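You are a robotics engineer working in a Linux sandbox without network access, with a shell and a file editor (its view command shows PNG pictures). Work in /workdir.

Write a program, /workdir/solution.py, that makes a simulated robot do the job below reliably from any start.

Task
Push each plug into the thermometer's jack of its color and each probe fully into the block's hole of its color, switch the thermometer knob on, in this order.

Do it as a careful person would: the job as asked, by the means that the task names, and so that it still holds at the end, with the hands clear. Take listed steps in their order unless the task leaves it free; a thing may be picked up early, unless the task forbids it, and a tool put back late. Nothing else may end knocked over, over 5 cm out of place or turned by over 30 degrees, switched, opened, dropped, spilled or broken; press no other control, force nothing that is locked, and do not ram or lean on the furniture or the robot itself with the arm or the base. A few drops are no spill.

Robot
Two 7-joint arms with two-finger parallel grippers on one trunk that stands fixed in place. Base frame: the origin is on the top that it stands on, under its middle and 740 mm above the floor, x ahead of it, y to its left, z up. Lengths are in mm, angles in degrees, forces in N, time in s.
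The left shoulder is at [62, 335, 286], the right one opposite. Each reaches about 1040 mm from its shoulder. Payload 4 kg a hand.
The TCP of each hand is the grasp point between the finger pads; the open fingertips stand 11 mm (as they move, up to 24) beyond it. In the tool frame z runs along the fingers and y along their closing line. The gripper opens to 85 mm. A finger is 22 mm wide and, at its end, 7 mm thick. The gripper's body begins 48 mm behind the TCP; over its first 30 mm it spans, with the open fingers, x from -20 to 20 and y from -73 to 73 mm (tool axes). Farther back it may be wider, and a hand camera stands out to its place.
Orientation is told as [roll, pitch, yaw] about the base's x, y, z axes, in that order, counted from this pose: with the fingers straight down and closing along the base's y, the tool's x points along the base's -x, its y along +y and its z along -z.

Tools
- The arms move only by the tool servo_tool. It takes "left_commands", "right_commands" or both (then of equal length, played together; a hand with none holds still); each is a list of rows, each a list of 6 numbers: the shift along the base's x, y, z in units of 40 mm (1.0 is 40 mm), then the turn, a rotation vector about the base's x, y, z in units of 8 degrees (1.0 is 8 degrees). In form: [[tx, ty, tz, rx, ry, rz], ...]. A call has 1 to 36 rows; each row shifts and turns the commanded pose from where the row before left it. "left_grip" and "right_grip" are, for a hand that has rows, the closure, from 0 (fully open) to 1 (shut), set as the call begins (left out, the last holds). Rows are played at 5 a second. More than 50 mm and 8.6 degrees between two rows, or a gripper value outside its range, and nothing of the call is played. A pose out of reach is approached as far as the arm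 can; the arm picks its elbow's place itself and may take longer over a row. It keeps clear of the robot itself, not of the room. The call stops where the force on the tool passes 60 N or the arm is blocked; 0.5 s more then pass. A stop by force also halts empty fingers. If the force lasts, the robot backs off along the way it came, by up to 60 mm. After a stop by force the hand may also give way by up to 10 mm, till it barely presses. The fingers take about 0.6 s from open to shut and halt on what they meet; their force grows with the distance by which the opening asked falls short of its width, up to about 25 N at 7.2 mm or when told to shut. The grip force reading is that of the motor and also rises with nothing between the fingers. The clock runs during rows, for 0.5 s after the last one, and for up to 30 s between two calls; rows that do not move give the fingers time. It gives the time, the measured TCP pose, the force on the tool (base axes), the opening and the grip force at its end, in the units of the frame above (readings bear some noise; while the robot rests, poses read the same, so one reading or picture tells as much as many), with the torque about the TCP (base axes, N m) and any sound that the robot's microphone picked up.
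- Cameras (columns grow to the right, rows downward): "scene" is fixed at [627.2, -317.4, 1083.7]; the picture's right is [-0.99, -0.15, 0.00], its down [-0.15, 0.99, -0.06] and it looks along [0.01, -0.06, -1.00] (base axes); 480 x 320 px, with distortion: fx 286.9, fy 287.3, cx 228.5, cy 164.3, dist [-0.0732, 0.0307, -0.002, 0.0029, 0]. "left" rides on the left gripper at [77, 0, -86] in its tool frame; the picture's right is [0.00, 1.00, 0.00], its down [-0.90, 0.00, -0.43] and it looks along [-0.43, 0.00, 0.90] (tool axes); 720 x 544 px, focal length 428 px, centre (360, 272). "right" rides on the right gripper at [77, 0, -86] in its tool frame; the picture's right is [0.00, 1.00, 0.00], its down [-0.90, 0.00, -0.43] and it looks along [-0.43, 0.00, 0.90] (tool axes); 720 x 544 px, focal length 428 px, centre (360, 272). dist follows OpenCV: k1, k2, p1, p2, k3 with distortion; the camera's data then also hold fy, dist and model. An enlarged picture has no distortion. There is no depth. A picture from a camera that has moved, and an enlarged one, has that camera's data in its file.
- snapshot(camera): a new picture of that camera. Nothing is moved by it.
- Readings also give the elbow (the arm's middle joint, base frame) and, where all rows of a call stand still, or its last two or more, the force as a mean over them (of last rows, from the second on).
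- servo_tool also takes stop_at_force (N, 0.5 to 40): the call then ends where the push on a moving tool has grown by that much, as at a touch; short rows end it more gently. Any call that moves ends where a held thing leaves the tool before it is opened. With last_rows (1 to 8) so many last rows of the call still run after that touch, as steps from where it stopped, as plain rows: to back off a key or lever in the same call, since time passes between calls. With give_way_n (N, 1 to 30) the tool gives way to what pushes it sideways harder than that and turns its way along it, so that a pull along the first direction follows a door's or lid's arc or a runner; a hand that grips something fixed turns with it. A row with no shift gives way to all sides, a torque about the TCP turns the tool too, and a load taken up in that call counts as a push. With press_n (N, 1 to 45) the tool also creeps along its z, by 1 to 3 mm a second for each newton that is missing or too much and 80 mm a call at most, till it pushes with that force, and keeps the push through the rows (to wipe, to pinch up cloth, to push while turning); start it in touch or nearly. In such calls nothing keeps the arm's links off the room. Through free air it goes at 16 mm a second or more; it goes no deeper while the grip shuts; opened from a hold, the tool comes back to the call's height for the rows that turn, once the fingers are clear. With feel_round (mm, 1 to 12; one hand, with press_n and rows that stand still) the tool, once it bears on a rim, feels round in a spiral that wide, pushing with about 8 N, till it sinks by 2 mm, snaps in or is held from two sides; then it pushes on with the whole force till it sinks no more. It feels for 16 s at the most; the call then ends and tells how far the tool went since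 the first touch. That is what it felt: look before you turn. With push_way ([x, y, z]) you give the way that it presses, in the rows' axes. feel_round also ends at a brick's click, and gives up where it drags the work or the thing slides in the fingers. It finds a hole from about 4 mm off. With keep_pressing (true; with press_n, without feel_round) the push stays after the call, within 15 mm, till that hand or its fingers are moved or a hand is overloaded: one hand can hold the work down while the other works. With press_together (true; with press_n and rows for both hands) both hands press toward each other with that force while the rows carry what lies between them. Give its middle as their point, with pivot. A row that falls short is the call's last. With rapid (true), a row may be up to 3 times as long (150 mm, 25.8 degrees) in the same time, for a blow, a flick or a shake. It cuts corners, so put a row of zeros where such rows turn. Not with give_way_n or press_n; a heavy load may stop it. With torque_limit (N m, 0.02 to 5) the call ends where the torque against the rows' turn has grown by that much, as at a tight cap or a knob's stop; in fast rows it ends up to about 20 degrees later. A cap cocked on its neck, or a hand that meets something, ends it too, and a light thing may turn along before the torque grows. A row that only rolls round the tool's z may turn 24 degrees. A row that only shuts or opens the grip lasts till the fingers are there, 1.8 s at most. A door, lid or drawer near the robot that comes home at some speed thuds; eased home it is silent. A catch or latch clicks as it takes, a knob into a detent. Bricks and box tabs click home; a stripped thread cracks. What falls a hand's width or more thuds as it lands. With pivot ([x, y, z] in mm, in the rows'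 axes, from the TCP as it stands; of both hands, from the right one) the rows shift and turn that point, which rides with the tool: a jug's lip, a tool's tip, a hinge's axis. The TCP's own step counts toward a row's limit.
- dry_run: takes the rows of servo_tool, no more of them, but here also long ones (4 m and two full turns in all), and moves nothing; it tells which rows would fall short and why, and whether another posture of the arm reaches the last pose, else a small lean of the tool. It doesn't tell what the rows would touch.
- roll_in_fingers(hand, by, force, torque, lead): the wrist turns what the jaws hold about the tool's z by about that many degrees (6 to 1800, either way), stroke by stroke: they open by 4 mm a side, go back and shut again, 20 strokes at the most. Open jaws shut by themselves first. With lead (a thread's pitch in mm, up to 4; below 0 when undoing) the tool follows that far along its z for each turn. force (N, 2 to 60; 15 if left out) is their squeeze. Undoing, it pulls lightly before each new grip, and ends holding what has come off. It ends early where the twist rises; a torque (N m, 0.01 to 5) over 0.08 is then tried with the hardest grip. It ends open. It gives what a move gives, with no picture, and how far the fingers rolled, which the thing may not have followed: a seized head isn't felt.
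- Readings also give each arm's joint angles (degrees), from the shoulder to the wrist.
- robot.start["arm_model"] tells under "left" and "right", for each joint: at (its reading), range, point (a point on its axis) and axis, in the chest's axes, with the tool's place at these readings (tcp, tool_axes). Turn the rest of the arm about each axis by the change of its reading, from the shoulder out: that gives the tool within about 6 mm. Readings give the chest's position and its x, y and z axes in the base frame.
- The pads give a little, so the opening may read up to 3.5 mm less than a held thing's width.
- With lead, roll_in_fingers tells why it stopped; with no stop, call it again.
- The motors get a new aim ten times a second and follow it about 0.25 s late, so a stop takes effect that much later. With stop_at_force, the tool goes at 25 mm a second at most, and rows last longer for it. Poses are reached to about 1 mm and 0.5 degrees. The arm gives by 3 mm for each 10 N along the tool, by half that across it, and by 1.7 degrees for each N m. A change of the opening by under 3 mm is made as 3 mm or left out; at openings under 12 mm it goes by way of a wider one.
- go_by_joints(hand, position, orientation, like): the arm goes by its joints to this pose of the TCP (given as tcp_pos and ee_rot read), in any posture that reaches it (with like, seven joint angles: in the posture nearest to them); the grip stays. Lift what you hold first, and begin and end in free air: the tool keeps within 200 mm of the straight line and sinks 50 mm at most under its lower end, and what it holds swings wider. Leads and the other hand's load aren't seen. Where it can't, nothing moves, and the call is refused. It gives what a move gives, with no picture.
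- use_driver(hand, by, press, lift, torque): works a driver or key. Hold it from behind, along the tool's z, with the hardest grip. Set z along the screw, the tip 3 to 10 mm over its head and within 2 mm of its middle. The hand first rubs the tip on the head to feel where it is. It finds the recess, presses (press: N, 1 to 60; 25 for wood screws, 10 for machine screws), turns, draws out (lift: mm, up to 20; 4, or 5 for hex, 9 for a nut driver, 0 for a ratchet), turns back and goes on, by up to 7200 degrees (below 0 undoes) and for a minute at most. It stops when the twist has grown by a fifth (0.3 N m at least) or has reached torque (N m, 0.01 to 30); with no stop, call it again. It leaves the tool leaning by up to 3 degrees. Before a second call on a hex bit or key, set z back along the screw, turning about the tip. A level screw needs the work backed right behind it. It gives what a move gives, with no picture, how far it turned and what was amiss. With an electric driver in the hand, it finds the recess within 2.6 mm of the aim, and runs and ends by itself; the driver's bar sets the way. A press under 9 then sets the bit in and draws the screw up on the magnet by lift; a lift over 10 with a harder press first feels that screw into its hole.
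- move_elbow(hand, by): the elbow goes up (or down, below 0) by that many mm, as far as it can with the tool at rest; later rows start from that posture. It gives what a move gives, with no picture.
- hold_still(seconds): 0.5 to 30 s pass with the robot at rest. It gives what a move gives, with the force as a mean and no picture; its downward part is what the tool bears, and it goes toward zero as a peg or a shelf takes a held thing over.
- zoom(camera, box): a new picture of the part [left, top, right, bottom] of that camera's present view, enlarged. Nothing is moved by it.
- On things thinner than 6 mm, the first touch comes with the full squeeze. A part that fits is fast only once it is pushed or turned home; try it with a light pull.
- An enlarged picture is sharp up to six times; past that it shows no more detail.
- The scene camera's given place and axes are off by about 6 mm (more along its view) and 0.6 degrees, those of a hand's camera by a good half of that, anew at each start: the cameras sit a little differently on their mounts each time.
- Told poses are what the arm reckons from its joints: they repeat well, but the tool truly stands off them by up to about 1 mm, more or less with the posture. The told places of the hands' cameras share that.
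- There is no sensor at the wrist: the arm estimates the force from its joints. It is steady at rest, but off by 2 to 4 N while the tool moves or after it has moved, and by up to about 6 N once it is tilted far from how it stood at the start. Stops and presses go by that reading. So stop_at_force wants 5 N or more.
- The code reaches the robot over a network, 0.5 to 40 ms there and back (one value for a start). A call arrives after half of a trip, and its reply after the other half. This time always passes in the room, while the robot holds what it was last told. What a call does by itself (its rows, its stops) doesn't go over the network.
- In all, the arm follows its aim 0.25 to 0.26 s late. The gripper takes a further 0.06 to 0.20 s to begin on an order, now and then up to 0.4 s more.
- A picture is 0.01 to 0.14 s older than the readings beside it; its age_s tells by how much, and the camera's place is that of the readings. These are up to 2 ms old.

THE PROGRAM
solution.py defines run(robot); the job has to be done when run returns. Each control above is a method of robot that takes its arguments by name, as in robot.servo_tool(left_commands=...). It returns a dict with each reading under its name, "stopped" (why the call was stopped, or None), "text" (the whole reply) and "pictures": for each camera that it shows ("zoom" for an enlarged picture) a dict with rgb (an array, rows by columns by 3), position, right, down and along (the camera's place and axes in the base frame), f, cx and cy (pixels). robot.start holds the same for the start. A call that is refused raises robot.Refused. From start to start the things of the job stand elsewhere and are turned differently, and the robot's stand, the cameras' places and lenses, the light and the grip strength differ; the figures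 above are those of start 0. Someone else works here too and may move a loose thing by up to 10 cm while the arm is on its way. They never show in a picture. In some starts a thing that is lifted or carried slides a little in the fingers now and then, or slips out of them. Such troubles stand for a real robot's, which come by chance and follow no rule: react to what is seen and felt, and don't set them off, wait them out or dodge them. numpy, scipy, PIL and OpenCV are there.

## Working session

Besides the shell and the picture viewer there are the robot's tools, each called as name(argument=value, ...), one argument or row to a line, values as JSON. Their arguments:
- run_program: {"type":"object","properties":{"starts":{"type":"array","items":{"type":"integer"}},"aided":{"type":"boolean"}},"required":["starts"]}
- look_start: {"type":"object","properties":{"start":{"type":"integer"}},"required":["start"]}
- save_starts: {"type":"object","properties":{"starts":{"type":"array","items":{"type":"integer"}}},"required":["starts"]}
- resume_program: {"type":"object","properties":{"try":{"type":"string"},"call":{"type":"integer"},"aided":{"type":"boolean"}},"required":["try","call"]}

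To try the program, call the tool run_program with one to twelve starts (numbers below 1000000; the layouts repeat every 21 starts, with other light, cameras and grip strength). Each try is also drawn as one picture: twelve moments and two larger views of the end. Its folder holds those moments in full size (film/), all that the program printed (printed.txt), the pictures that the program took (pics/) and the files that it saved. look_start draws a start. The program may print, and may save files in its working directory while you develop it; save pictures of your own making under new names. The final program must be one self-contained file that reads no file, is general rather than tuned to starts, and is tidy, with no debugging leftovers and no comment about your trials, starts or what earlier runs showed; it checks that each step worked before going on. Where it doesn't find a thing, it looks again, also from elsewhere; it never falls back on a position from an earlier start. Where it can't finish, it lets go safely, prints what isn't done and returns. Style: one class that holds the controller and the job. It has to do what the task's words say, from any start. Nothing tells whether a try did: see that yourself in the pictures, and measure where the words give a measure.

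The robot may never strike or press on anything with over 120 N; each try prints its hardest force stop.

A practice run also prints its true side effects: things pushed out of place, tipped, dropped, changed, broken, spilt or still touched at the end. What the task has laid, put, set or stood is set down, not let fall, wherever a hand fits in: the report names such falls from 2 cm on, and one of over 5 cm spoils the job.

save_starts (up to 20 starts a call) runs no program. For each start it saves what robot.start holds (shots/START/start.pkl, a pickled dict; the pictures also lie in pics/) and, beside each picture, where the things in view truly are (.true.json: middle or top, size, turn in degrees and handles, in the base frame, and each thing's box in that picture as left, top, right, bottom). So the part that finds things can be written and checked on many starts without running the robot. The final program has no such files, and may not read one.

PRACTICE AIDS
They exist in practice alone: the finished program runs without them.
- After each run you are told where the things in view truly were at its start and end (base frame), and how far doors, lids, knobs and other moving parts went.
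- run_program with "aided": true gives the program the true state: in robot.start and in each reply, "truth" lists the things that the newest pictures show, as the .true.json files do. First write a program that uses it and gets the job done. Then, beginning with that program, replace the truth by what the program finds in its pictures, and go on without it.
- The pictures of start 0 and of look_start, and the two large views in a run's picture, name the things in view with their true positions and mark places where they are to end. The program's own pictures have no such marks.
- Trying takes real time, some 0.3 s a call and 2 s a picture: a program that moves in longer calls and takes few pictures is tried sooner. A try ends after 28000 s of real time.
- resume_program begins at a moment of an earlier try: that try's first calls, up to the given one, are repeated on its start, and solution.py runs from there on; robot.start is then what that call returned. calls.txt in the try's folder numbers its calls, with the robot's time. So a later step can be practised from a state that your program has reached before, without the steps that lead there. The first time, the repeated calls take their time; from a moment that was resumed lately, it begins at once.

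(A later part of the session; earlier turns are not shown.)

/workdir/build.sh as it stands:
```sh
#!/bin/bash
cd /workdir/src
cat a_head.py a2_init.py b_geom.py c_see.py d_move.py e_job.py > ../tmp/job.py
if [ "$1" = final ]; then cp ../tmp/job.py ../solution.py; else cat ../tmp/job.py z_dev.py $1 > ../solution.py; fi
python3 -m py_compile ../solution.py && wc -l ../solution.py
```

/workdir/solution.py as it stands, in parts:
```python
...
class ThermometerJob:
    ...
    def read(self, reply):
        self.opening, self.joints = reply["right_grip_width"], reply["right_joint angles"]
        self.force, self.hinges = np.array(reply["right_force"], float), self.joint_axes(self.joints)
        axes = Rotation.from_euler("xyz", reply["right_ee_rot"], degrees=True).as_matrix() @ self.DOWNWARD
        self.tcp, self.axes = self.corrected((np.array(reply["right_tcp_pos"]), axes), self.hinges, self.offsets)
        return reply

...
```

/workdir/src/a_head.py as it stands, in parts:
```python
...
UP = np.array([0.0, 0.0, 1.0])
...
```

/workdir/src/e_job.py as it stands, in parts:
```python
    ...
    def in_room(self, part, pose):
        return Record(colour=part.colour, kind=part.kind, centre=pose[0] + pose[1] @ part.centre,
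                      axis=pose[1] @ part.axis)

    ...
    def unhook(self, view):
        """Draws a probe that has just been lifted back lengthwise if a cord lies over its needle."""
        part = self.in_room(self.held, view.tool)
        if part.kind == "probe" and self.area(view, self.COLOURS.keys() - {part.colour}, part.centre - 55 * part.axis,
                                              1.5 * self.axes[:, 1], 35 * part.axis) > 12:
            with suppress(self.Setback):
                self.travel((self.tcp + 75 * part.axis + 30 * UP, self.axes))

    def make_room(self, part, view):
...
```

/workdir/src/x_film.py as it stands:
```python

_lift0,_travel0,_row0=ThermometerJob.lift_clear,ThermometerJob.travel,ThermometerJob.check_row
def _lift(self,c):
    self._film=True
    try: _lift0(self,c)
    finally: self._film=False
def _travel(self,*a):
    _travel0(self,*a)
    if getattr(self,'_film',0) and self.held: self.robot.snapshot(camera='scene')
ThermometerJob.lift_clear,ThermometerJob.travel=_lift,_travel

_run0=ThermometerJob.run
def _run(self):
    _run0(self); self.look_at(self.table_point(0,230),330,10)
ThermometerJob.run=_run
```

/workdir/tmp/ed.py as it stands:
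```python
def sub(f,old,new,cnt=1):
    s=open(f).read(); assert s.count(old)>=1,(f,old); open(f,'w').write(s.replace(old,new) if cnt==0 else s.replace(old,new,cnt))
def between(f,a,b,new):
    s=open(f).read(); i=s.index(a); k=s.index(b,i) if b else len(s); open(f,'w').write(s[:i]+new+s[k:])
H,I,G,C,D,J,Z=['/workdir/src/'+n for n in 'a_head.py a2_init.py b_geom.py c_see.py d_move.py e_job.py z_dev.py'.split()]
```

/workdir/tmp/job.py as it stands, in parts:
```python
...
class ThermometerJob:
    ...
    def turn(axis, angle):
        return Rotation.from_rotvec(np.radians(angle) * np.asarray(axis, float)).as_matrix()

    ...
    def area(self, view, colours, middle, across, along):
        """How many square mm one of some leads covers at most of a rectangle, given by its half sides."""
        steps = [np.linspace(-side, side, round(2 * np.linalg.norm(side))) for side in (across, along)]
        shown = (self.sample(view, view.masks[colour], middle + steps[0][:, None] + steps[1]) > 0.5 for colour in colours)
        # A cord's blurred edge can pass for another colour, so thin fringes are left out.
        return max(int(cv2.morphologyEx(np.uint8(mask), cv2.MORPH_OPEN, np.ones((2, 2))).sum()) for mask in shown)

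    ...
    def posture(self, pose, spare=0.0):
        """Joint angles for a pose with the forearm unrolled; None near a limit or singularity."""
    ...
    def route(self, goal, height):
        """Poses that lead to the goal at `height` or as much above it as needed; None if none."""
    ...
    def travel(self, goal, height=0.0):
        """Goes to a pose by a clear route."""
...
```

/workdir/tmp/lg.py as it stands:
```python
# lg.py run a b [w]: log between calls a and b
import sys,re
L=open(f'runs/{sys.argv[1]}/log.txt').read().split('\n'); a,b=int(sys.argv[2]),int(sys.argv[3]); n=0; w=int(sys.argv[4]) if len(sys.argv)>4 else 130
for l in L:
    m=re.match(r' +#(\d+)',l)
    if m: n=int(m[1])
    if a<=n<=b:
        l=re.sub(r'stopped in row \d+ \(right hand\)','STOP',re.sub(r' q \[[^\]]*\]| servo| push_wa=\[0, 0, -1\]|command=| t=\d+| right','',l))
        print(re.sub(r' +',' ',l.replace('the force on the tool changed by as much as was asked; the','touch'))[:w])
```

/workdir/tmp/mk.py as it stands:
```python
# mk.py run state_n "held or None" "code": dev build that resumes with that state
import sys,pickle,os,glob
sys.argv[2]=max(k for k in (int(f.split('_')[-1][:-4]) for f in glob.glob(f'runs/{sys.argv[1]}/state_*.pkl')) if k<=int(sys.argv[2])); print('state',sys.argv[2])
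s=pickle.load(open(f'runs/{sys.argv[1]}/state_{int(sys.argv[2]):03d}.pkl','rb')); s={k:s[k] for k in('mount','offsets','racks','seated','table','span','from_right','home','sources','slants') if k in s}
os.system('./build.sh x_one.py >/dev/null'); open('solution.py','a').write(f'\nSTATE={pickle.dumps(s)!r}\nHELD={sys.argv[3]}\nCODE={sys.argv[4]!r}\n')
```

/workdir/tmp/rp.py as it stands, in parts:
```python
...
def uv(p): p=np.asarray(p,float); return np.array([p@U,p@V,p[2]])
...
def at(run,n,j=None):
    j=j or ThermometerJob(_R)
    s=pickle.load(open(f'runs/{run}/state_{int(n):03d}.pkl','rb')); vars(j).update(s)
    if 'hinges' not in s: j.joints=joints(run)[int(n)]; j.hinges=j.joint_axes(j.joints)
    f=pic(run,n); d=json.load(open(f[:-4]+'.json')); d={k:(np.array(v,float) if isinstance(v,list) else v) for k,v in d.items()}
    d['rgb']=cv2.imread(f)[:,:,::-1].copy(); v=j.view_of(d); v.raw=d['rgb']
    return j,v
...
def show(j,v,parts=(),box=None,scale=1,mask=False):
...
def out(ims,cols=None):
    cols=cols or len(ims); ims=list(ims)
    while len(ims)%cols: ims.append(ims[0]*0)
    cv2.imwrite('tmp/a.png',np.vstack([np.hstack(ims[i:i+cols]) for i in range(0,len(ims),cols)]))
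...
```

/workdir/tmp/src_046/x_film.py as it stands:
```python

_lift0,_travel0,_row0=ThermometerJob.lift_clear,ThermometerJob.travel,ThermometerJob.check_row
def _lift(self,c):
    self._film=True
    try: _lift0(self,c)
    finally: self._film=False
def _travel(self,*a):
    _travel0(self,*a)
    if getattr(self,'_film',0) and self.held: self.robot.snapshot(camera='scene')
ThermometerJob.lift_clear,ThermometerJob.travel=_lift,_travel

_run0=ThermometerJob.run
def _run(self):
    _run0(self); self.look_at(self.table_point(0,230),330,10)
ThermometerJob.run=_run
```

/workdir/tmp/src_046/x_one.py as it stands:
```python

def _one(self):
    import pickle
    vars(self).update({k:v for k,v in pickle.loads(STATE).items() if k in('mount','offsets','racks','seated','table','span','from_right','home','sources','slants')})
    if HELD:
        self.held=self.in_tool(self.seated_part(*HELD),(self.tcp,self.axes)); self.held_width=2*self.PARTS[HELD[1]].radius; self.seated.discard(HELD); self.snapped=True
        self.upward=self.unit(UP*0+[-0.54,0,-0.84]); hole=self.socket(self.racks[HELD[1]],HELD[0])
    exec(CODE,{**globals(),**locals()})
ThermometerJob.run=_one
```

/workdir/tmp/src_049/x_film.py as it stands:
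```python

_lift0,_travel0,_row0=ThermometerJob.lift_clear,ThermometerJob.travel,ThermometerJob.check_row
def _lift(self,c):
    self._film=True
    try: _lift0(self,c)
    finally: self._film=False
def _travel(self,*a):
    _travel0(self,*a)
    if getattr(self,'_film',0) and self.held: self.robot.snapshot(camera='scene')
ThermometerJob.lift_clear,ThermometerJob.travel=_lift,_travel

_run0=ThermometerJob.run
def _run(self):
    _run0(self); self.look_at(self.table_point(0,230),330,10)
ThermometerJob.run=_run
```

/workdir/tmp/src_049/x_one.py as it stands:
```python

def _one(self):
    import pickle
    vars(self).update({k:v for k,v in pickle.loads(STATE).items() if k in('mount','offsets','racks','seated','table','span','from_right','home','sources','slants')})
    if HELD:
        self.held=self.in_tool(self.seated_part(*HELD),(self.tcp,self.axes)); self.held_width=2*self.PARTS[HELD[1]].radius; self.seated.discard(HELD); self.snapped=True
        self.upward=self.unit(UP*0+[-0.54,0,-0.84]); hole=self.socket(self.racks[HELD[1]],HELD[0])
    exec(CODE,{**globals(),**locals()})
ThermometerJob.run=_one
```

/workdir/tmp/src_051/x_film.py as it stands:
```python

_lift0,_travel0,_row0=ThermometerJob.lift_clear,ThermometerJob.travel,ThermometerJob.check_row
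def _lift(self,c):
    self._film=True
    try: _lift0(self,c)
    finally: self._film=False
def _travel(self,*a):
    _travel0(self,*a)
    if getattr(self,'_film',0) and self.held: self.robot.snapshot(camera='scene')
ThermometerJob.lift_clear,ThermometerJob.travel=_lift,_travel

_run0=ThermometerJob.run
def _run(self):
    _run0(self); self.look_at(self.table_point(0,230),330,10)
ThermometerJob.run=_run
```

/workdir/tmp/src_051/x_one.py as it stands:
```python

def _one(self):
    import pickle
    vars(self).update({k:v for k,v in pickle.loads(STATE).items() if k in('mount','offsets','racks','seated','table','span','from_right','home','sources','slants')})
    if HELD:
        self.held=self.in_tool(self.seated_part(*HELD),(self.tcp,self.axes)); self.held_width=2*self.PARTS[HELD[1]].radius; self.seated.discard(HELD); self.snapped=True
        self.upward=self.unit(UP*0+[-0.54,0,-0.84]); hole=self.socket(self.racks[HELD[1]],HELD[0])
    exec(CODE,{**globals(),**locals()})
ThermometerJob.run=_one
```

```bash
cd /workdir && export PYTHONPATH=$PYTHONPATH:tmp && python tmp/lg.py 048_start140 3 26 150 | grep -vE 'truth|loose|go_home' | cut -c1-140 | head -40; cat tmp/pv.py | head -12
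```

```text
 #3 snapshot
 #4 11 [871.8 65.7 301.7] F [ 0.9 -0.9 1.6] w 85.2 
 #5 snapshot
> inspect ((red,probe))
 #6 9 [864.4 103.2 144.4] F [-0.4 -1.9 0.9] w 85.2 
 #7 snapshot
< inspect (<red probe c=[865. 173.8 7. ] hd=-59 sl=0 m=0.06>,<view 7>)
< choose_grip <grip -45 180 -35 r0 cost 60>
> hover (<red probe c=[865. 173.8 7. ] hd=-59 sl=0 m=0.06>,<view 7>,<grip -45 180 -35 r0 cost 60>)
 #8 3 grip=0.47 [864.3 103.3 144.5] F [-0.3 -1.9 1. ] w 45.3 
 #9 11 [851.5 194.9 78.9] F [0.2 1.1 2.3] w 45.3 
 #10 snapshot
< hover <red probe c=[864.9 174.1 7. ] hd=-59 sl=-0 m=0.06>
> pick (<red probe c=[864.9 174.1 7. ] hd=-59 sl=-0 m=0.06>,<grip -45 180 -35 r0 cost -1>)
 #11 3 grip=0.82 [851.6 194.7 79.2] F [0.3 0.9 2.4] w 15.2 
 #12 3 [851. 196.6 41.1] F [-1.2 0.1 2.5] w 15.2 
 #13 2 [851.5 195.3 41.4] F [-1.1 -0.1 2.8] w 15.2 
 #14 7 stop_at=6 [852.2 195.7 24.8] F [ 1. -0.7 5.3] w 15.2 
 #15 4 grip=1.0 [851.3 195.8 24.5] F [-0.2 -1.3 5.8] w 4.0 
 #16 4 [851.6 195.7 68.1] F [-1.2 -0.2 2.3] w 4.0 
 #17 snapshot
< snagged False
> lay_down ()
 #18 23 [559.5 200.7 339.9] F [-0.3 -0. 1.9] w 4.0 
 #19 20 [409.1 97.9 54.5] F [2.3 1.7 1.3] w 4.0 
> let_go (<red probe c=[432.2 108.9 7. ] hd=23 sl=0>)
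 #20 12 stop_at=6 [409.4 98. 24.9] F [2.8 2.8 1.9] w 4.0 STOP: touch
 #21 3 grip=0.79 [409.5 98.1 25. ] F [2.8 2.9 1.6] w 18.0 
 #22 4 [429.4 105.9 90.8] F [2.8 1.6 0.9] w 18.0 
> park ((yellow,probe))
 #23 3 grip=0.0 [429.2 105.9 90.6] F [2.7 1.5 1.1] w 85.2 
> sweep (((yellow,probe)),2)
 #24 27 [696.1 178. 326.2] F [-0.4 -2.3 0.8] w 85.2 
 #25 10 [619.2 90.3 345.2] F [-0.7 -0.6 1.4] w 85.2 
 #26 snapshot
# pv.py run scale cols n1 n2 ... [crop=x0,y0,x1,y1]: montage of my pictures by my call number
import sys,glob,cv2,numpy as np,os
def pic(run,n):
    st=sorted(glob.glob(f'runs/{run}/state_*.pkl'),key=lambda s:int(s.split('_')[-1][:-4]))
    ps=sorted([p for p in glob.glob(f'runs/{run}/pics/*_right.png')+glob.glob(f'runs/{run}/pics/*_zoom.png') if not os.path.basename(p).startswith('000_')],key=lambda s:int(os.path.basename(s).split('_')[0]))
    k=max(i for i,s in enumerate(st) if int(s.split('_')[-1][:-4])<=int(n)); return ps[k-len(st)]
if __name__=='__main__':
    a=sys.argv[1:]; crop=[x for x in a if x.startswith('crop=')]; a=[x for x in a if x not in crop]
    run,scale,cols=a[0],float(a[1]),int(a[2]); ims=[]
    if os.path.exists('tmp/a.png'): os.remove('tmp/a.png')
    for n in a[3:]:
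        if ':' in n: run,n=n.split(':')
```

```bash
cd /workdir && export PYTHONPATH=$PYTHONPATH:tmp && ./build.sh x_film.py; cat > tmp/t130.py <<'E'
from rp import *
ims=[]
for run,n in (('048_start140',17),('044_start140',298)):
    j,v=at(run,n); part=j.in_room(j.held,v.tool); oth=j.COLOURS.keys()-{part.colour}
    print([j.area(v,oth,part.centre-m*part.axis,w*j.axes[:,1],h*part.axis) for m,w,h in((55,1.5,35),(60,1.5,40),(60,3,40),(105,3,15))])
    goal=(j.tcp+75*part.axis+30*UP,j.axes); r=j.route(goal,0); print(r and [uv(p[0]) for p in r], j.posture(goal))
    ims.append(show(j,v,[part],(200,100,520,400),1.5))
out(ims)
E
python tmp/t130.py
```

```text
2015 ../solution.py
[29, 38, 75, 16]
None None
[40, 39, 78, 6]
None None
```

View /workdir/tmp/a.png

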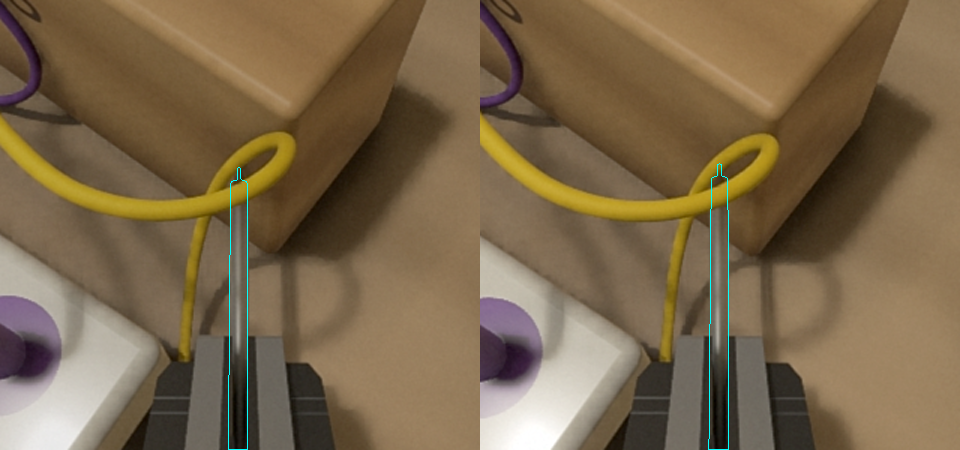

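```bash
cd /workdir && export PYTHONPATH=$PYTHONPATH:tmp && cat > tmp/e58.py <<'E'
from ed import *
sub(J,'''            with suppress(self.Setback):
                self.travel((self.tcp + 75 * part.axis + 30 * UP, self.axes))
''','''            for veer in (0, 25, -25, 50, -50):
                pose = self.tcp + 75 * self.turn(UP, veer) @ part.axis + 20 * UP, self.axes
                if self.posture(pose, 2) is not None and self.route(pose, 0):
                    return self.travel(pose)
''')
E
python tmp/e58.py; python tmp/mk.py 044_start140 285 None "self.attempt(self.park,('red','probe')); self.attempt(self.park,('yellow','probe')); self.open_wide(); self.look_at(self.table_point(-60,200),420,10)"
```

```text
state 285
```

resume_program(
  try="044_start140",
  call=284,
  aided=true,
)

```text
start 140: the program ran to its end; ended at 571 s after 48 calls; force stops 0; side effects: none; picture: runs/049_start140/film.png
truly, at the start (base frame, mm): red lead middle [937.0, -425.0, 2.0]; red plug middle [874.0, -534.0, 6.0], turned -41.0 degrees; red probe middle [819.0, -531.0, 7.0], turned -41.0 degrees; yellow lead middle [816.0, -499.0, 2.0]; yellow plug middle [734.0, -599.0, 6.0], turned -69.0 degrees; yellow probe middle [686.0, -571.0, 7.0], turned -69.0 degrees; green lead middle [556.0, -89.0, 2.0]; green plug middle [482.0, -191.0, 6.0], turned -46.0 degrees; green probe middle [427.0, -184.0, 7.0], turned -46.0 degrees; blue lead middle [932.0, -526.0, 2.0]; blue plug middle [858.0, -628.0, 6.0], turned -46.0 degrees; blue probe middle [803.0, -621.0, 7.0], turned -46.0 degrees; purple lead middle [634.0, -128.0, 2.0]; purple plug middle [567.0, -236.0, 6.0], turned -45.0 degrees; purple probe middle [513.0, -230.0, 7.0], turned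 -45.0 degrees; thermometer knob middle [651.0, -460.0, 43.0], turned to 0.0 degrees (shut 0.0, open 90.0)
truly, at the end (base frame, mm): red lead middle [497.0, -328.0, 36.0]; red plug middle [578.0, -307.0, 46.0], turned -60.0 degrees; red probe middle [355.0, -219.0, 7.0], turned -111.0 degrees; yellow lead middle [559.0, -256.0, 35.0]; yellow plug middle [606.0, -337.0, 46.0], turned -66.0 degrees; yellow probe middle [391.0, -287.0, 7.0], turned 102.0 degrees; green lead middle [599.0, -270.0, 44.0]; green plug middle [635.0, -368.0, 46.0], turned -40.0 degrees; green probe middle [420.0, -154.0, 7.0], turned -118.0 degrees; blue lead middle [932.0, -526.0, 2.0]; blue plug middle [857.0, -628.0, 6.0], turned -46.0 degrees; blue probe middle [804.0, -622.0, 7.0], turned -46.0 degrees; purple lead middle [655.0, -330.0, 42.0]; purple plug middle [693.0, -429.0, 46.0], turned -58.0 degrees; purple probe middle [475.0, -215.0, 7.0], turned 67.0 degrees; thermometer knob middle [651.0, -460.0, 43.0], turned to 0.0 degrees (shut 0.0, open 90.0)
truly, parts that move: thermometer knob turns from 0 (shut) to 90 (open) degrees: 0 at the start, 0 to 0 on the way, 0 at the end
real 83 s
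```

```bash
cd /workdir && cp -r src tmp/src_058 && ./build.sh x_film.py && python -c "import ast;ast.parse(open('solution.py').read())"
```

```text
2017 ../solution.py
```

run_program(
  starts=[200,201,202,203,204,205,206,207,208,209,212,215],
  aided=true,
)

```text
start 200: the program ran to its end; ended at 1354 s after 806 calls; force stops 0; side effects: none; picture: runs/050_start200/film.png
truly, at the start (base frame, mm): red lead middle [898.0, -468.0, 2.0]; red plug middle [823.0, -570.0, 6.0], turned -46.0 degrees; red probe middle [768.0, -562.0, 7.0], turned -46.0 degrees; yellow lead middle [830.0, -417.0, 2.0]; yellow plug middle [755.0, -519.0, 6.0], turned -46.0 degrees; yellow probe middle [700.0, -512.0, 7.0], turned -46.0 degrees; green lead middle [464.0, -102.0, 2.0]; green plug middle [441.0, -227.0, 6.0], turned -20.0 degrees; green probe middle [388.0, -244.0, 7.0], turned -20.0 degrees; blue lead middle [937.0, -586.0, 2.0]; blue plug middle [861.0, -687.0, 6.0], turned -47.0 degrees; blue probe middle [806.0, -679.0, 7.0], turned -47.0 degrees; purple lead middle [610.0, -157.0, 2.0]; purple plug middle [535.0, -259.0, 6.0], turned -45.0 degrees; purple probe middle [481.0, -253.0, 7.0], turned -45.0 degrees; thermometer knob middle [644.0, -476.0, 43.0], turned to 0.0 degrees (shut 0.0, open 90.0)
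truly, at the end (base frame, mm): red lead middle [631.0, -242.0, 93.0]; red plug middle [568.0, -324.0, 46.0], turned -139.0 degrees; red probe middle [631.0, -237.0, 70.0], turned 113.0 degrees; yellow lead middle [689.0, -347.0, 109.0]; yellow plug middle [597.0, -354.0, 46.0], turned -127.0 degrees; yellow probe middle [662.0, -266.0, 70.0], turned -56.0 degrees; green lead middle [657.0, -278.0, 92.0]; green plug middle [626.0, -384.0, 46.0], turned -41.0 degrees; green probe middle [693.0, -294.0, 70.0], turned 25.0 degrees; blue lead middle [727.0, -387.0, 88.0]; blue plug middle [655.0, -414.0, 46.0], turned -76.0 degrees; blue probe middle [723.0, -323.0, 70.0], turned 27.0 degrees; purple lead middle [668.0, -362.0, 99.0]; purple plug middle [684.0, -445.0, 46.0], turned -35.0 degrees; purple probe middle [754.0, -351.0, 70.0], turned -16.0 degrees; thermometer knob middle [642.0, -476.0, 43.0], turned to 90.0 degrees (shut 0.0, open 90.0)
truly, parts that move: thermometer knob turns from 0 (shut) to 90 (open) degrees: 0 at the start, 0 to 90 on the way, 90 at the end
All plugs and probes are in, and the knob is on.
real 1263 s

start 201: the program ran to its end; ended at 2695 s after 1615 calls; force stops 2, the hardest at 75 N; side effects: th block tipped; picture: runs/050_start201/film.png
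truly, at the start (base frame, mm): red lead middle [871.0, -473.0, 2.0]; red plug middle [806.0, -582.0, 6.0], turned -41.0 degrees; red probe middle [750.0, -579.0, 7.0], turned -41.0 degrees; yellow lead middle [812.0, -416.0, 2.0]; yellow plug middle [744.0, -523.0, 6.0], turned -41.0 degrees; yellow probe middle [690.0, -520.0, 7.0], turned -41.0 degrees; green lead middle [528.0, -69.0, 2.0]; green plug middle [464.0, -178.0, 6.0], turned -40.0 degrees; green probe middle [409.0, -176.0, 7.0], turned -40.0 degrees; blue lead middle [1015.0, -497.0, 2.0]; blue plug middle [950.0, -603.0, 6.0], turned -72.0 degrees; blue probe middle [904.0, -572.0, 7.0], turned -72.0 degrees; purple lead middle [566.0, -141.0, 2.0]; purple plug middle [507.0, -253.0, 6.0], turned -37.0 degrees; purple probe middle [453.0, -254.0, 7.0], turned -37.0 degrees; thermometer knob middle [649.0, -449.0, 43.0], turned to 0.0 degrees (shut 0.0, open 90.0)
truly, at the end (base frame, mm): red lead middle [509.0, -237.0, 17.0]; red plug middle [593.0, -274.0, 46.0], turned -62.0 degrees; red probe middle [381.0, -187.0, 12.0], turned 45.0 degrees; yellow lead middle [511.0, -314.0, 71.0]; yellow plug middle [616.0, -309.0, 46.0], turned -72.0 degrees; yellow probe middle [374.0, -208.0, 28.0], turned -112.0 degrees; green lead middle [549.0, -237.0, 73.0]; green plug middle [639.0, -344.0, 46.0], turned -42.0 degrees; green probe middle [488.0, -186.0, 33.0], turned 41.0 degrees; blue lead middle [738.0, -476.0, 45.0]; blue plug middle [662.0, -379.0, 46.0], turned -75.0 degrees; blue probe middle [727.0, -628.0, 7.0], turned -149.0 degrees; purple lead middle [583.0, -245.0, 71.0]; purple plug middle [685.0, -414.0, 46.0], turned -45.0 degrees; purple probe middle [551.0, -130.0, 31.0],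 turned 41.0 degrees; thermometer knob middle [639.0, -438.0, 43.0], turned to 0.0 degrees (shut 0.0, open 90.0)
truly, parts that move: thermometer knob turns from 0 (shut) to 90 (open) degrees: 0 at the start, 0 to 0 on the way, 0 at the end
Setback in install blue probe - it does not sit well in the fingers
Setback in install blue probe - it does not sit well in the fingers
Setback in install yellow probe - it does not sit well in the fingers
Setback in install yellow probe - it does not sit well in the fingers
Setback in install red probe - the hand does not get where it is sent
Setback in install red probe - the hand does not get where it is sent
Setback in install blue probe - it does not sit well in the fingers
Setback in install blue probe - it does not sit well in the fingers
Setback in install yellow probe - it does not sit well in the fingers
Setback in install yellow probe - it does not sit well in the fingers
Setback in install red probe - the hand does not get where it is sent
Setback in install red probe - the hand does not get where it is sent
Setback in install blue probe - it does not sit well in the fingers
Setback in install blue probe - it does not sit well in the fingers
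Setback in install yellow probe - it does not sit well in the fingers
Setback in install yellow probe - it does not sit well in the fingers
Setback in install red probe - the hand does not get where it is sent
Setback in install red probe - the hand does not get where it is sent
Giving up: not every probe could be seated.
Not done: the red probe is not fully in; the yellow probe is not fully in; the blue probe is not fully in; the knob is not on.
real 2303 s

start 202: the program ran to its end; ended at 1673 s after 895 calls; force stops 0; side effects: none; picture: runs/050_start202/film.png
truly, at the start (base frame, mm): red lead middle [908.0, -465.0, 2.0]; red plug middle [829.0, -564.0, 6.0], turned -48.0 degrees; red probe middle [775.0, -554.0, 7.0], turned -48.0 degrees; yellow lead middle [820.0, -379.0, 2.0]; yellow plug middle [768.0, -494.0, 6.0], turned -34.0 degrees; yellow probe middle [713.0, -499.0, 7.0], turned -34.0 degrees; green lead middle [580.0, -35.0, 1.0]; green plug middle [536.0, -136.0, 6.0], turned -19.0 degrees; green probe middle [484.0, -155.0, 7.0], turned -18.0 degrees; blue lead middle [950.0, -539.0, 2.0]; blue plug middle [873.0, -640.0, 6.0], turned -47.0 degrees; blue probe middle [819.0, -632.0, 7.0], turned -47.0 degrees; purple lead middle [576.0, -163.0, 2.0]; purple plug middle [512.0, -272.0, 6.0], turned -40.0 degrees; purple probe middle [457.0, -271.0, 7.0], turned -40.0 degrees; thermometer knob middle [654.0, -453.0, 43.0], turned to 0.0 degrees (shut 0.0, open 90.0)
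truly, at the end (base frame, mm): red lead middle [559.0, -164.0, 80.0]; red plug middle [566.0, -206.0, 46.0], turned -74.0 degrees; red probe middle [623.0, -195.0, 70.0], turned 147.0 degrees; yellow lead middle [582.0, -178.0, 87.0]; yellow plug middle [576.0, -247.0, 46.0], turned -81.0 degrees; yellow probe middle [632.0, -236.0, 70.0], turned 74.0 degrees; green lead middle [596.0, -253.0, 93.0]; green plug middle [586.0, -287.0, 46.0], turned -34.0 degrees; green probe middle [642.0, -277.0, 70.0], turned -45.0 degrees; blue lead middle [628.0, -419.0, 84.0]; blue plug middle [596.0, -328.0, 47.0], turned -103.0 degrees; blue probe middle [615.0, -303.0, 80.0], turned -177.0 degrees; purple lead middle [603.0, -313.0, 88.0]; purple plug middle [607.0, -369.0, 46.0], turned -78.0 degrees; purple probe middle [661.0, -359.0, 70.0], turned -39.0 degrees; thermometer knob middle [555.0, -376.0, 43.0], turned to 90.0 degrees (shut 0.0, open 90.0)
truly, parts that move: thermometer knob turns from 0 (shut) to 90 (open) degrees: 0 at the start, 0 to 90 on the way, 90 at the end
Setback in switch on - the knob's mark is not to be seen
Setback in switch on - the knob's mark is not to be seen
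Not done: the knob is not on.
real 1719 s

start 203: the program ran to its end; ended at 1372 s after 803 calls; force stops 0; side effects: none; picture: runs/050_start203/film.png
truly, at the start (base frame, mm): red lead middle [937.0, -425.0, 2.0]; red plug middle [874.0, -534.0, 6.0], turned -41.0 degrees; red probe middle [819.0, -531.0, 7.0], turned -41.0 degrees; yellow lead middle [816.0, -499.0, 2.0]; yellow plug middle [734.0, -599.0, 6.0], turned -69.0 degrees; yellow probe middle [686.0, -571.0, 7.0], turned -69.0 degrees; green lead middle [556.0, -89.0, 2.0]; green plug middle [482.0, -191.0, 6.0], turned -46.0 degrees; green probe middle [427.0, -184.0, 7.0], turned -46.0 degrees; blue lead middle [932.0, -526.0, 2.0]; blue plug middle [858.0, -628.0, 6.0], turned -46.0 degrees; blue probe middle [803.0, -621.0, 7.0], turned -46.0 degrees; purple lead middle [634.0, -128.0, 2.0]; purple plug middle [567.0, -236.0, 6.0], turned -45.0 degrees; purple probe middle [513.0, -230.0, 7.0], turned -45.0 degrees; thermometer knob middle [651.0, -460.0, 43.0], turned to 0.0 degrees (shut 0.0, open 90.0)
truly, at the end (base frame, mm): red lead middle [578.0, -232.0, 79.0]; red plug middle [581.0, -305.0, 46.0], turned -46.0 degrees; red probe middle [662.0, -237.0, 70.0], turned 135.0 degrees; yellow lead middle [670.0, -307.0, 109.0]; yellow plug middle [609.0, -337.0, 46.0], turned -70.0 degrees; yellow probe middle [688.0, -270.0, 70.0], turned 45.0 degrees; green lead middle [661.0, -292.0, 89.0]; green plug middle [636.0, -369.0, 46.0], turned -59.0 degrees; green probe middle [715.0, -303.0, 70.0], turned 140.0 degrees; blue lead middle [768.0, -404.0, 95.0]; blue plug middle [663.0, -401.0, 46.0], turned -57.0 degrees; blue probe middle [741.0,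 -336.0, 70.0], turned -99.0 degrees; purple lead middle [691.0, -350.0, 104.0]; purple plug middle [691.0, -433.0, 46.0], turned -55.0 degrees; purple probe middle [767.0, -368.0, 70.0], turned -114.0 degrees; thermometer knob middle [647.0, -462.0, 43.0], turned to 90.0 degrees (shut 0.0, open 90.0)
truly, parts that move: thermometer knob turns from 0 (shut) to 90 (open) degrees: 0 at the start, 0 to 90 on the way, 90 at the end
All plugs and probes are in, and the knob is on.
real 1334 s

start 204: the program ran to its end; ended at 4880 s after 2773 calls; force stops 0; side effects: none; picture: runs/050_start204/film.png
truly, at the start (base frame, mm): red lead middle [933.0, -429.0, 3.0]; red plug middle [870.0, -540.0, 6.0], turned -39.0 degrees; red probe middle [816.0, -539.0, 7.0], turned -41.0 degrees; yellow lead middle [866.0, -421.0, 3.0]; yellow plug middle [782.0, -514.0, 6.0], turned -41.0 degrees; yellow probe middle [728.0, -503.0, 7.0], turned -53.0 degrees; green lead middle [467.0, -90.0, 2.0]; green plug middle [444.0, -215.0, 6.0], turned -20.0 degrees; green probe middle [392.0, -232.0, 7.0], turned -20.0 degrees; blue lead middle [969.0, -522.0, 2.0]; blue plug middle [918.0, -638.0, 6.0], turned -34.0 degrees; blue probe middle [863.0, -642.0, 7.0], turned -34.0 degrees; purple lead middle [581.0, -147.0, 2.0]; purple plug middle [522.0, -259.0, 6.0], turned -37.0 degrees; purple probe middle [467.0, -260.0, 7.0], turned -37.0 degrees; thermometer knob middle [658.0, -453.0, 43.0], turned to 0.0 degrees (shut 0.0, open 90.0)
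truly, at the end (base frame, mm): red lead middle [515.0, -278.0, 43.0]; red plug middle [558.0, -282.0, 46.0], turned 163.0 degrees; red probe middle [363.0, -240.0, 7.0], turned 89.0 degrees; yellow lead middle [482.0, -316.0, 39.0]; yellow plug middle [587.0, -313.0, 46.0], turned -63.0 degrees; yellow probe middle [369.0, -287.0, 7.0], turned 78.0 degrees; green lead middle [579.0, -263.0, 39.0]; green plug middle [615.0, -344.0, 46.0], turned -48.0 degrees; green probe middle [390.0, -203.0, 7.0], turned 85.0 degrees; blue lead middle [988.0, -526.0, 2.0]; blue plug middle [935.0, -646.0, 6.0], turned -26.0 degrees; blue probe middle [914.0, -660.0, 7.0], turned -25.0 degrees; purple lead middle [715.0, -279.0, 48.0]; purple plug middle [672.0, -406.0, 46.0], turned -52.0 degrees; purple probe middle [550.0, -210.0, 7.0], turned -80.0 degrees; thermometer knob middle [629.0, -437.0, 43.0], turned to 0.0 degrees (shut 0.0, open 90.0)
truly, parts that move: thermometer knob turns from 0 (shut) to 90 (open) degrees: 0 at the start, 0 to 0 on the way, 0 at the end
Setback in install red plug - the fingers did not close on it alone
Setback in install red plug - the fingers did not close on it alone
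Setback in install red plug - it does not go into its socket
Setback in install blue plug - it does not come to lie well
Setback in install blue plug - it does not come to lie well
Setback in install blue plug - it does not come to lie well
Setback in install blue plug - it does not come to lie well
Setback in install blue plug - it does not come to lie well
Setback in install blue plug - it does not come to lie well
Giving up: not every plug could be seated.
Not done: the blue plug is not fully in; the red probe is not fully in; the yellow probe is not fully in; the green probe is not fully in; the blue probe is not fully in; the purple probe is not fully in; the knob is not on.
real 3544 s

start 205: the program ran to its end; ended at 1593 s after 885 calls; force stops 0; side effects: none; picture: runs/050_start205/film.png
truly, at the start (base frame, mm): red lead middle [964.0, -443.0, 4.0]; red plug middle [877.0, -521.0, 7.0], turned -42.0 degrees; red probe middle [822.0, -516.0, 7.0], turned -42.0 degrees; yellow lead middle [838.0, -503.0, 3.0]; yellow plug middle [743.0, -587.0, 6.0], turned -58.0 degrees; yellow probe middle [692.0, -569.0, 7.0], turned -58.0 degrees; green lead middle [488.0, -107.0, 2.0]; green plug middle [435.0, -222.0, 6.0], turned -34.0 degrees; green probe middle [380.0, -226.0, 7.0], turned -34.0 degrees; blue lead middle [891.0, -475.0, 3.0]; blue plug middle [885.0, -601.0, 6.0], turned -15.0 degrees; blue probe middle [835.0, -625.0, 7.0], turned -13.0 degrees; purple lead middle [556.0, -210.0, 2.0]; purple plug middle [480.0, -311.0, 6.0], turned -47.0 degrees; purple probe middle [425.0, -303.0, 7.0], turned -47.0 degrees; thermometer knob middle [667.0, -441.0, 43.0], turned to 0.0 degrees (shut 0.0, open 90.0)
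truly, at the end (base frame, mm): red lead middle [663.0, -321.0, 109.0]; red plug middle [588.0, -295.0, 46.0], turned -71.0 degrees; red probe middle [634.0, -219.0, 70.0], turned -47.0 degrees; yellow lead middle [673.0, -237.0, 85.0]; yellow plug middle [617.0, -326.0, 46.0], turned -12.0 degrees; yellow probe middle [668.0, -245.0, 70.0], turned 174.0 degrees; green lead middle [697.0, -256.0, 84.0]; green plug middle [646.0, -356.0, 46.0], turned -54.0 degrees; green probe middle [701.0, -270.0, 70.0], turned -94.0 degrees; blue lead middle [767.0, -337.0, 90.0]; blue plug middle [675.0, -386.0, 46.0], turned -76.0 degrees; blue probe middle [734.0, -296.0, 70.0], turned -113.0 degrees; purple lead middle [700.0, -324.0, 98.0]; purple plug middle [704.0, -417.0, 46.0], turned -71.0 degrees; purple probe middle [767.0, -322.0, 70.0], turned 1.0 degrees; thermometer knob middle [662.0, -448.0, 43.0], turned to 90.0 degrees (shut 0.0, open 90.0)
truly, parts that move: thermometer knob turns from 0 (shut) to 90 (open) degrees: 0 at the start, 0 to 90 on the way, 90 at the end
All plugs and probes are in, and the knob is on.
real 1506 s

start 206: the program ran to its end; ended at 1404 s after 810 calls; force stops 0; side effects: none; picture: runs/050_start206/film.png
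truly, at the start (base frame, mm): red lead middle [913.0, -429.0, 2.0]; red plug middle [853.0, -541.0, 6.0], turned -38.0 degrees; red probe middle [797.0, -540.0, 7.0], turned -38.0 degrees; yellow lead middle [823.0, -376.0, 2.0]; yellow plug middle [773.0, -493.0, 6.0], turned -33.0 degrees; yellow probe middle [718.0, -498.0, 7.0], turned -33.0 degrees; green lead middle [592.0, -64.0, 2.0]; green plug middle [519.0, -162.0, 6.0], turned -60.0 degrees; green probe middle [469.0, -142.0, 7.0], turned -60.0 degrees; blue lead middle [939.0, -499.0, 2.0]; blue plug middle [907.0, -621.0, 6.0], turned -24.0 degrees; blue probe middle [853.0, -634.0, 7.0], turned -24.0 degrees; purple lead middle [535.0, -186.0, 3.0]; purple plug middle [469.0, -285.0, 6.0], turned -30.0 degrees; purple probe middle [415.0, -293.0, 7.0], turned -30.0 degrees; thermometer knob middle [663.0, -443.0, 43.0], turned to 0.0 degrees (shut 0.0, open 90.0)
truly, at the end (base frame, mm): red lead middle [587.0, -231.0, 83.0]; red plug middle [603.0, -283.0, 46.0], turned -48.0 degrees; red probe middle [659.0, -217.0, 70.0], turned 124.0 degrees; yellow lead middle [620.0, -230.0, 79.0]; yellow plug middle [629.0, -316.0, 46.0], turned -53.0 degrees; yellow probe middle [687.0, -249.0, 70.0], turned 101.0 degrees; green lead middle [669.0, -299.0, 84.0]; green plug middle [655.0, -349.0, 46.0], turned -60.0 degrees; green probe middle [714.0, -280.0, 70.0], turned 46.0 degrees; blue lead middle [764.0, -314.0, 82.0]; blue plug middle [681.0, -382.0, 46.0], turned -72.0 degrees; blue probe middle [742.0, -312.0, 70.0], turned -121.0 degrees; purple lead middle [705.0, -347.0, 82.0]; purple plug middle [707.0, -415.0, 46.0], turned -53.0 degrees; purple probe middle [770.0, -343.0, 70.0],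 turned -59.0 degrees; thermometer knob middle [663.0, -442.0, 43.0], turned to 90.0 degrees (shut 0.0, open 90.0)
truly, parts that move: thermometer knob turns from 0 (shut) to 90 (open) degrees: 0 at the start, 0 to 90 on the way, 90 at the end
All plugs and probes are in, and the knob is on.
real 1231 s

start 207: the program ran to its end; ended at 2101 s after 1071 calls; force stops 0; side effects: none; picture: runs/050_start207/film.png
truly, at the start (base frame, mm): red lead middle [877.0, -465.0, 2.0]; red plug middle [808.0, -572.0, 6.0], turned -43.0 degrees; red probe middle [753.0, -567.0, 7.0], turned -43.0 degrees; yellow lead middle [813.0, -426.0, 2.0]; yellow plug middle [739.0, -529.0, 6.0], turned -45.0 degrees; yellow probe middle [685.0, -523.0, 7.0], turned -45.0 degrees; green lead middle [583.0, -51.0, 2.0]; green plug middle [516.0, -145.0, 6.0], turned -42.0 degrees; green probe middle [461.0, -141.0, 7.0], turned -42.0 degrees; blue lead middle [953.0, -488.0, 2.0]; blue plug middle [925.0, -612.0, 6.0], turned -23.0 degrees; blue probe middle [872.0, -626.0, 7.0], turned -23.0 degrees; purple lead middle [553.0, -203.0, 2.0]; purple plug middle [461.0, -292.0, 6.0], turned -62.0 degrees; purple probe middle [411.0, -271.0, 7.0], turned -62.0 degrees; thermometer knob middle [629.0, -479.0, 43.0], turned to 0.0 degrees (shut 0.0, open 90.0)
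truly, at the end (base frame, mm): red lead middle [567.0, -259.0, 66.0]; red plug middle [566.0, -326.0, 46.0], turned -45.0 degrees; red probe middle [630.0, -245.0, 70.0], turned 173.0 degrees; yellow lead middle [657.0, -363.0, 105.0]; yellow plug middle [591.0, -359.0, 46.0], turned -112.0 degrees; yellow probe middle [662.0, -274.0, 70.0], turned 161.0 degrees; green lead middle [720.0, -340.0, 92.0]; green plug middle [617.0, -393.0, 46.0], turned -64.0 degrees; green probe middle [693.0, -302.0, 70.0], turned 180.0 degrees; blue lead middle [738.0, -416.0, 95.0]; blue plug middle [642.0, -426.0, 46.0], turned -64.0 degrees; blue probe middle [724.0, -330.0, 70.0], turned 19.0 degrees; purple lead middle [707.0, -357.0, 94.0]; purple plug middle [668.0, -459.0, 46.0], turned -62.0 degrees; purple probe middle [755.0, -358.0, 70.0], turned 68.0 degrees; thermometer knob middle [623.0, -486.0, 43.0], turned to 89.9 degrees (shut 0.0, open 90.0)
truly, parts that move: thermometer knob turns from 0 (shut) to 90 (open) degrees: 0 at the start, 0 to 90 on the way, 89.9 at the end
All plugs and probes are in, and the knob is on.
real 2666 s

start 208: the program ran to its end; ended at 1490 s after 880 calls; force stops 0; side effects: none; picture: runs/050_start208/film.png
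truly, at the start (base frame, mm): red lead middle [884.0, -483.0, 2.0]; red plug middle [814.0, -588.0, 6.0], turned -46.0 degrees; red probe middle [758.0, -581.0, 7.0], turned -46.0 degrees; yellow lead middle [797.0, -418.0, 2.0]; yellow plug middle [750.0, -530.0, 6.0], turned -21.0 degrees; yellow probe middle [699.0, -547.0, 7.0], turned -21.0 degrees; green lead middle [593.0, -69.0, 3.0]; green plug middle [522.0, -155.0, 6.0], turned -26.0 degrees; green probe middle [464.0, -160.0, 7.0], turned -32.0 degrees; blue lead middle [921.0, -533.0, 2.0]; blue plug middle [865.0, -646.0, 6.0], turned -36.0 degrees; blue probe middle [810.0, -649.0, 7.0], turned -36.0 degrees; purple lead middle [548.0, -132.0, 2.0]; purple plug middle [510.0, -253.0, 6.0], turned -27.0 degrees; purple probe middle [456.0, -263.0, 7.0], turned -27.0 degrees; thermometer knob middle [636.0, -467.0, 43.0], turned to 0.0 degrees (shut 0.0, open 90.0)
truly, at the end (base frame, mm): red lead middle [613.0, -292.0, 94.0]; red plug middle [588.0, -302.0, 46.0], turned 111.0 degrees; red probe middle [644.0, -252.0, 70.0], turned 153.0 degrees; yellow lead middle [617.0, -325.0, 90.0]; yellow plug middle [610.0, -337.0, 46.0], turned -125.0 degrees; yellow probe middle [675.0, -280.0, 70.0], turned -62.0 degrees; green lead middle [743.0, -360.0, 87.0]; green plug middle [633.0, -373.0, 46.0], turned -63.0 degrees; green probe middle [706.0, -309.0, 70.0], turned -127.0 degrees; blue lead middle [752.0, -346.0, 111.0]; blue plug middle [656.0, -408.0, 46.0], turned -68.0 degrees; blue probe middle [737.0, -337.0, 70.0], turned -107.0 degrees; purple lead middle [685.0, -382.0, 84.0]; purple plug middle [679.0, -443.0, 46.0], turned 174.0 degrees; purple probe middle [768.0, -366.0, 70.0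], turned 114.0 degrees; thermometer knob middle [632.0, -466.0, 43.0], turned to 90.0 degrees (shut 0.0, open 90.0)
truly, parts that move: thermometer knob turns from 0 (shut) to 90 (open) degrees: 0 at the start, 0 to 90 on the way, 90 at the end
All plugs and probes are in, and the knob is on.
real 1420 s

start 209: the program ran to its end; ended at 1675 s after 1002 calls; force stops 0; side effects: none; picture: runs/050_start209/film.png
truly, at the start (base frame, mm): red lead middle [874.0, -494.0, 2.0]; red plug middle [797.0, -593.0, 6.0], turned -48.0 degrees; red probe middle [742.0, -584.0, 7.0], turned -48.0 degrees; yellow lead middle [840.0, -342.0, 2.0]; yellow plug middle [814.0, -466.0, 6.0], turned -21.0 degrees; yellow probe middle [762.0, -482.0, 7.0], turned -21.0 degrees; green lead middle [494.0, -97.0, 2.0]; green plug middle [440.0, -211.0, 6.0], turned -35.0 degrees; green probe middle [385.0, -215.0, 7.0], turned -35.0 degrees; blue lead middle [941.0, -606.0, 2.0]; blue plug middle [850.0, -693.0, 6.0], turned -56.0 degrees; blue probe middle [797.0, -676.0, 7.0], turned -56.0 degrees; purple lead middle [555.0, -149.0, 2.0]; purple plug middle [511.0, -268.0, 6.0], turned -30.0 degrees; purple probe middle [457.0, -276.0, 7.0], turned -30.0 degrees; thermometer knob middle [658.0, -456.0, 43.0], turned to 0.0 degrees (shut 0.0, open 90.0)
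truly, at the end (base frame, mm): red lead middle [545.0, -235.0, 97.0]; red plug middle [510.0, -311.0, 46.0], turned -47.0 degrees; red probe middle [649.0, -233.0, 70.0], turned 155.0 degrees; yellow lead middle [592.0, -248.0, 91.0]; yellow plug middle [548.0, -329.0, 46.0], turned -49.0 degrees; yellow probe middle [676.0, -266.0, 70.0], turned -145.0 degrees; green lead middle [630.0, -263.0, 98.0]; green plug middle [586.0, -346.0, 46.0], turned -23.0 degrees; green probe middle [703.0, -298.0, 70.0], turned -13.0 degrees; blue lead middle [717.0, -301.0, 85.0]; blue plug middle [625.0, -363.0, 46.0], turned -40.0 degrees; blue probe middle [730.0, -330.0, 70.0], turned -110.0 degrees; purple lead middle [655.0, -344.0, 93.0]; purple plug middle [663.0, -380.0, 46.0], turned -28.0 degrees; purple probe middle [757.0, -362.0, 70.0], turned -117.0 degrees; thermometer knob middle [636.0, -425.0, 43.0], turned to 90.0 degrees (shut 0.0, open 90.0)
truly, parts that move: thermometer knob turns from 0 (shut) to 90 (open) degrees: 0 at the start, 0 to 90 on the way, 90 at the end
Setback in install yellow probe - it does not go into its socket
All plugs and probes are in, and the knob is on.
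real 1814 s

start 212: the program ran to its end; ended at 614 s after 361 calls; force stops 0; side effects: none; picture: runs/050_start212/film.png
truly, at the start (base frame, mm): red lead middle [869.0, -426.0, 3.0]; red plug middle [835.0, -551.0, 6.0], turned -27.0 degrees; red probe middle [782.0, -558.0, 7.0], turned -31.0 degrees; yellow lead middle [825.0, -437.0, 3.0]; yellow plug middle [739.0, -530.0, 6.0], turned -42.0 degrees; yellow probe middle [686.0, -516.0, 7.0], turned -49.0 degrees; green lead middle [530.0, -63.0, 2.0]; green plug middle [483.0, -181.0, 6.0], turned -31.0 degrees; green probe middle [429.0, -188.0, 7.0], turned -31.0 degrees; blue lead middle [944.0, -547.0, 2.0]; blue plug middle [881.0, -656.0, 6.0], turned -40.0 degrees; blue probe middle [825.0, -654.0, 7.0], turned -40.0 degrees; purple lead middle [561.0, -220.0, 2.0]; purple plug middle [474.0, -316.0, 6.0], turned -63.0 degrees; purple probe middle [425.0, -294.0, 7.0], turned -63.0 degrees; thermometer knob middle [663.0, -445.0, 43.0], turned to 0.0 degrees (shut 0.0, open 90.0)
truly, at the end (base frame, mm): red lead middle [708.0, -374.0, 52.0]; red plug middle [579.0, -297.0, 46.0], turned -44.0 degrees; red probe middle [827.0, -469.0, 6.0], turned 19.0 degrees; yellow lead middle [744.0, -477.0, 2.0]; yellow plug middle [652.0, -594.0, 6.0], turned -41.0 degrees; yellow probe middle [669.0, -563.0, 7.0], turned -41.0 degrees; green lead middle [594.0, -268.0, 42.0]; green plug middle [640.0, -354.0, 46.0], turned -36.0 degrees; green probe middle [420.0, -165.0, 7.0], turned 61.0 degrees; blue lead middle [944.0, -547.0, 2.0]; blue plug middle [881.0, -656.0, 6.0], turned -40.0 degrees; blue probe middle [825.0, -654.0, 7.0], turned -40.0 degrees; purple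 lead middle [619.0, -303.0, 46.0]; purple plug middle [702.0, -411.0, 46.0], turned -66.0 degrees; purple probe middle [419.0, -279.0, 7.0], turned 112.0 degrees; thermometer knob middle [663.0, -445.0, 43.0], turned to 0.0 degrees (shut 0.0, open 90.0)
truly, parts that move: thermometer knob turns from 0 (shut) to 90 (open) degrees: 0 at the start, 0 to 0 on the way, 0 at the end
Setback in install yellow plug - the fingers did not close on it alone
Setback in install yellow plug - the fingers did not close on it alone
Setback in install yellow plug - the fingers did not close on it alone
Setback in install yellow plug - the fingers did not close on it alone
Setback in install yellow plug - the fingers did not close on it alone
Setback in install yellow plug - the fingers did not close on it alone
Giving up: not every plug could be seated.
Not done: the yellow plug is not fully in; the blue plug is not fully in; the red probe is not fully in; the yellow probe is not fully in; the green probe is not fully in; the blue probe is not fully in; the purple probe is not fully in; the knob is not on.
real 456 s

start 215: the program ran to its end; ended at 1454 s after 860 calls; force stops 0; side effects: none; picture: runs/050_start215/film.png
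truly, at the start (base frame, mm): red lead middle [870.0, -482.0, 3.0]; red plug middle [799.0, -586.0, 6.0], turned -44.0 degrees; red probe middle [743.0, -581.0, 7.0], turned -44.0 degrees; yellow lead middle [819.0, -419.0, 2.0]; yellow plug middle [751.0, -526.0, 6.0], turned -41.0 degrees; yellow probe middle [697.0, -524.0, 7.0], turned -41.0 degrees; green lead middle [551.0, -45.0, 2.0]; green plug middle [509.0, -164.0, 6.0], turned -29.0 degrees; green probe middle [454.0, -173.0, 7.0], turned -29.0 degrees; blue lead middle [943.0, -489.0, 3.0]; blue plug middle [934.0, -615.0, 6.0], turned -12.0 degrees; blue probe middle [883.0, -639.0, 7.0], turned -17.0 degrees; purple lead middle [641.0, -117.0, 2.0]; purple plug middle [575.0, -218.0, 6.0], turned -43.0 degrees; purple probe middle [521.0, -213.0, 7.0], turned -43.0 degrees; thermometer knob middle [656.0, -459.0, 43.0], turned to 0.0 degrees (shut 0.0, open 90.0)
truly, at the end (base frame, mm): red lead middle [597.0, -216.0, 98.0]; red plug middle [573.0, -311.0, 46.0], turned -44.0 degrees; red probe middle [656.0, -231.0, 70.0], turned 133.0 degrees; yellow lead middle [617.0, -238.0, 84.0]; yellow plug middle [603.0, -339.0, 46.0], turned -53.0 degrees; yellow probe middle [685.0, -260.0, 70.0], turned 171.0 degrees; green lead middle [664.0, -293.0, 90.0]; green plug middle [634.0, -368.0, 46.0], turned -47.0 degrees; green probe middle [715.0, -290.0, 70.0], turned 106.0 degrees; blue lead middle [755.0, -388.0, 81.0]; blue plug middle [665.0, -397.0, 46.0], turned 66.0 degrees; blue probe middle [745.0, -320.0, 70.0], turned -169.0 degrees; purple lead middle [713.0, -339.0, 77.0]; purple plug middle [695.0, -426.0, 46.0], turned -47.0 degrees; purple probe middle [775.0, -349.0, 70.0],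 turned 8.0 degrees; thermometer knob middle [655.0, -459.0, 43.0], turned to 90.0 degrees (shut 0.0, open 90.0)
truly, parts that move: thermometer knob turns from 0 (shut) to 90 (open) degrees: 0 at the start, 0 to 90 on the way, 90 at the end
All plugs and probes are in, and the knob is on.
real 1373 s
```

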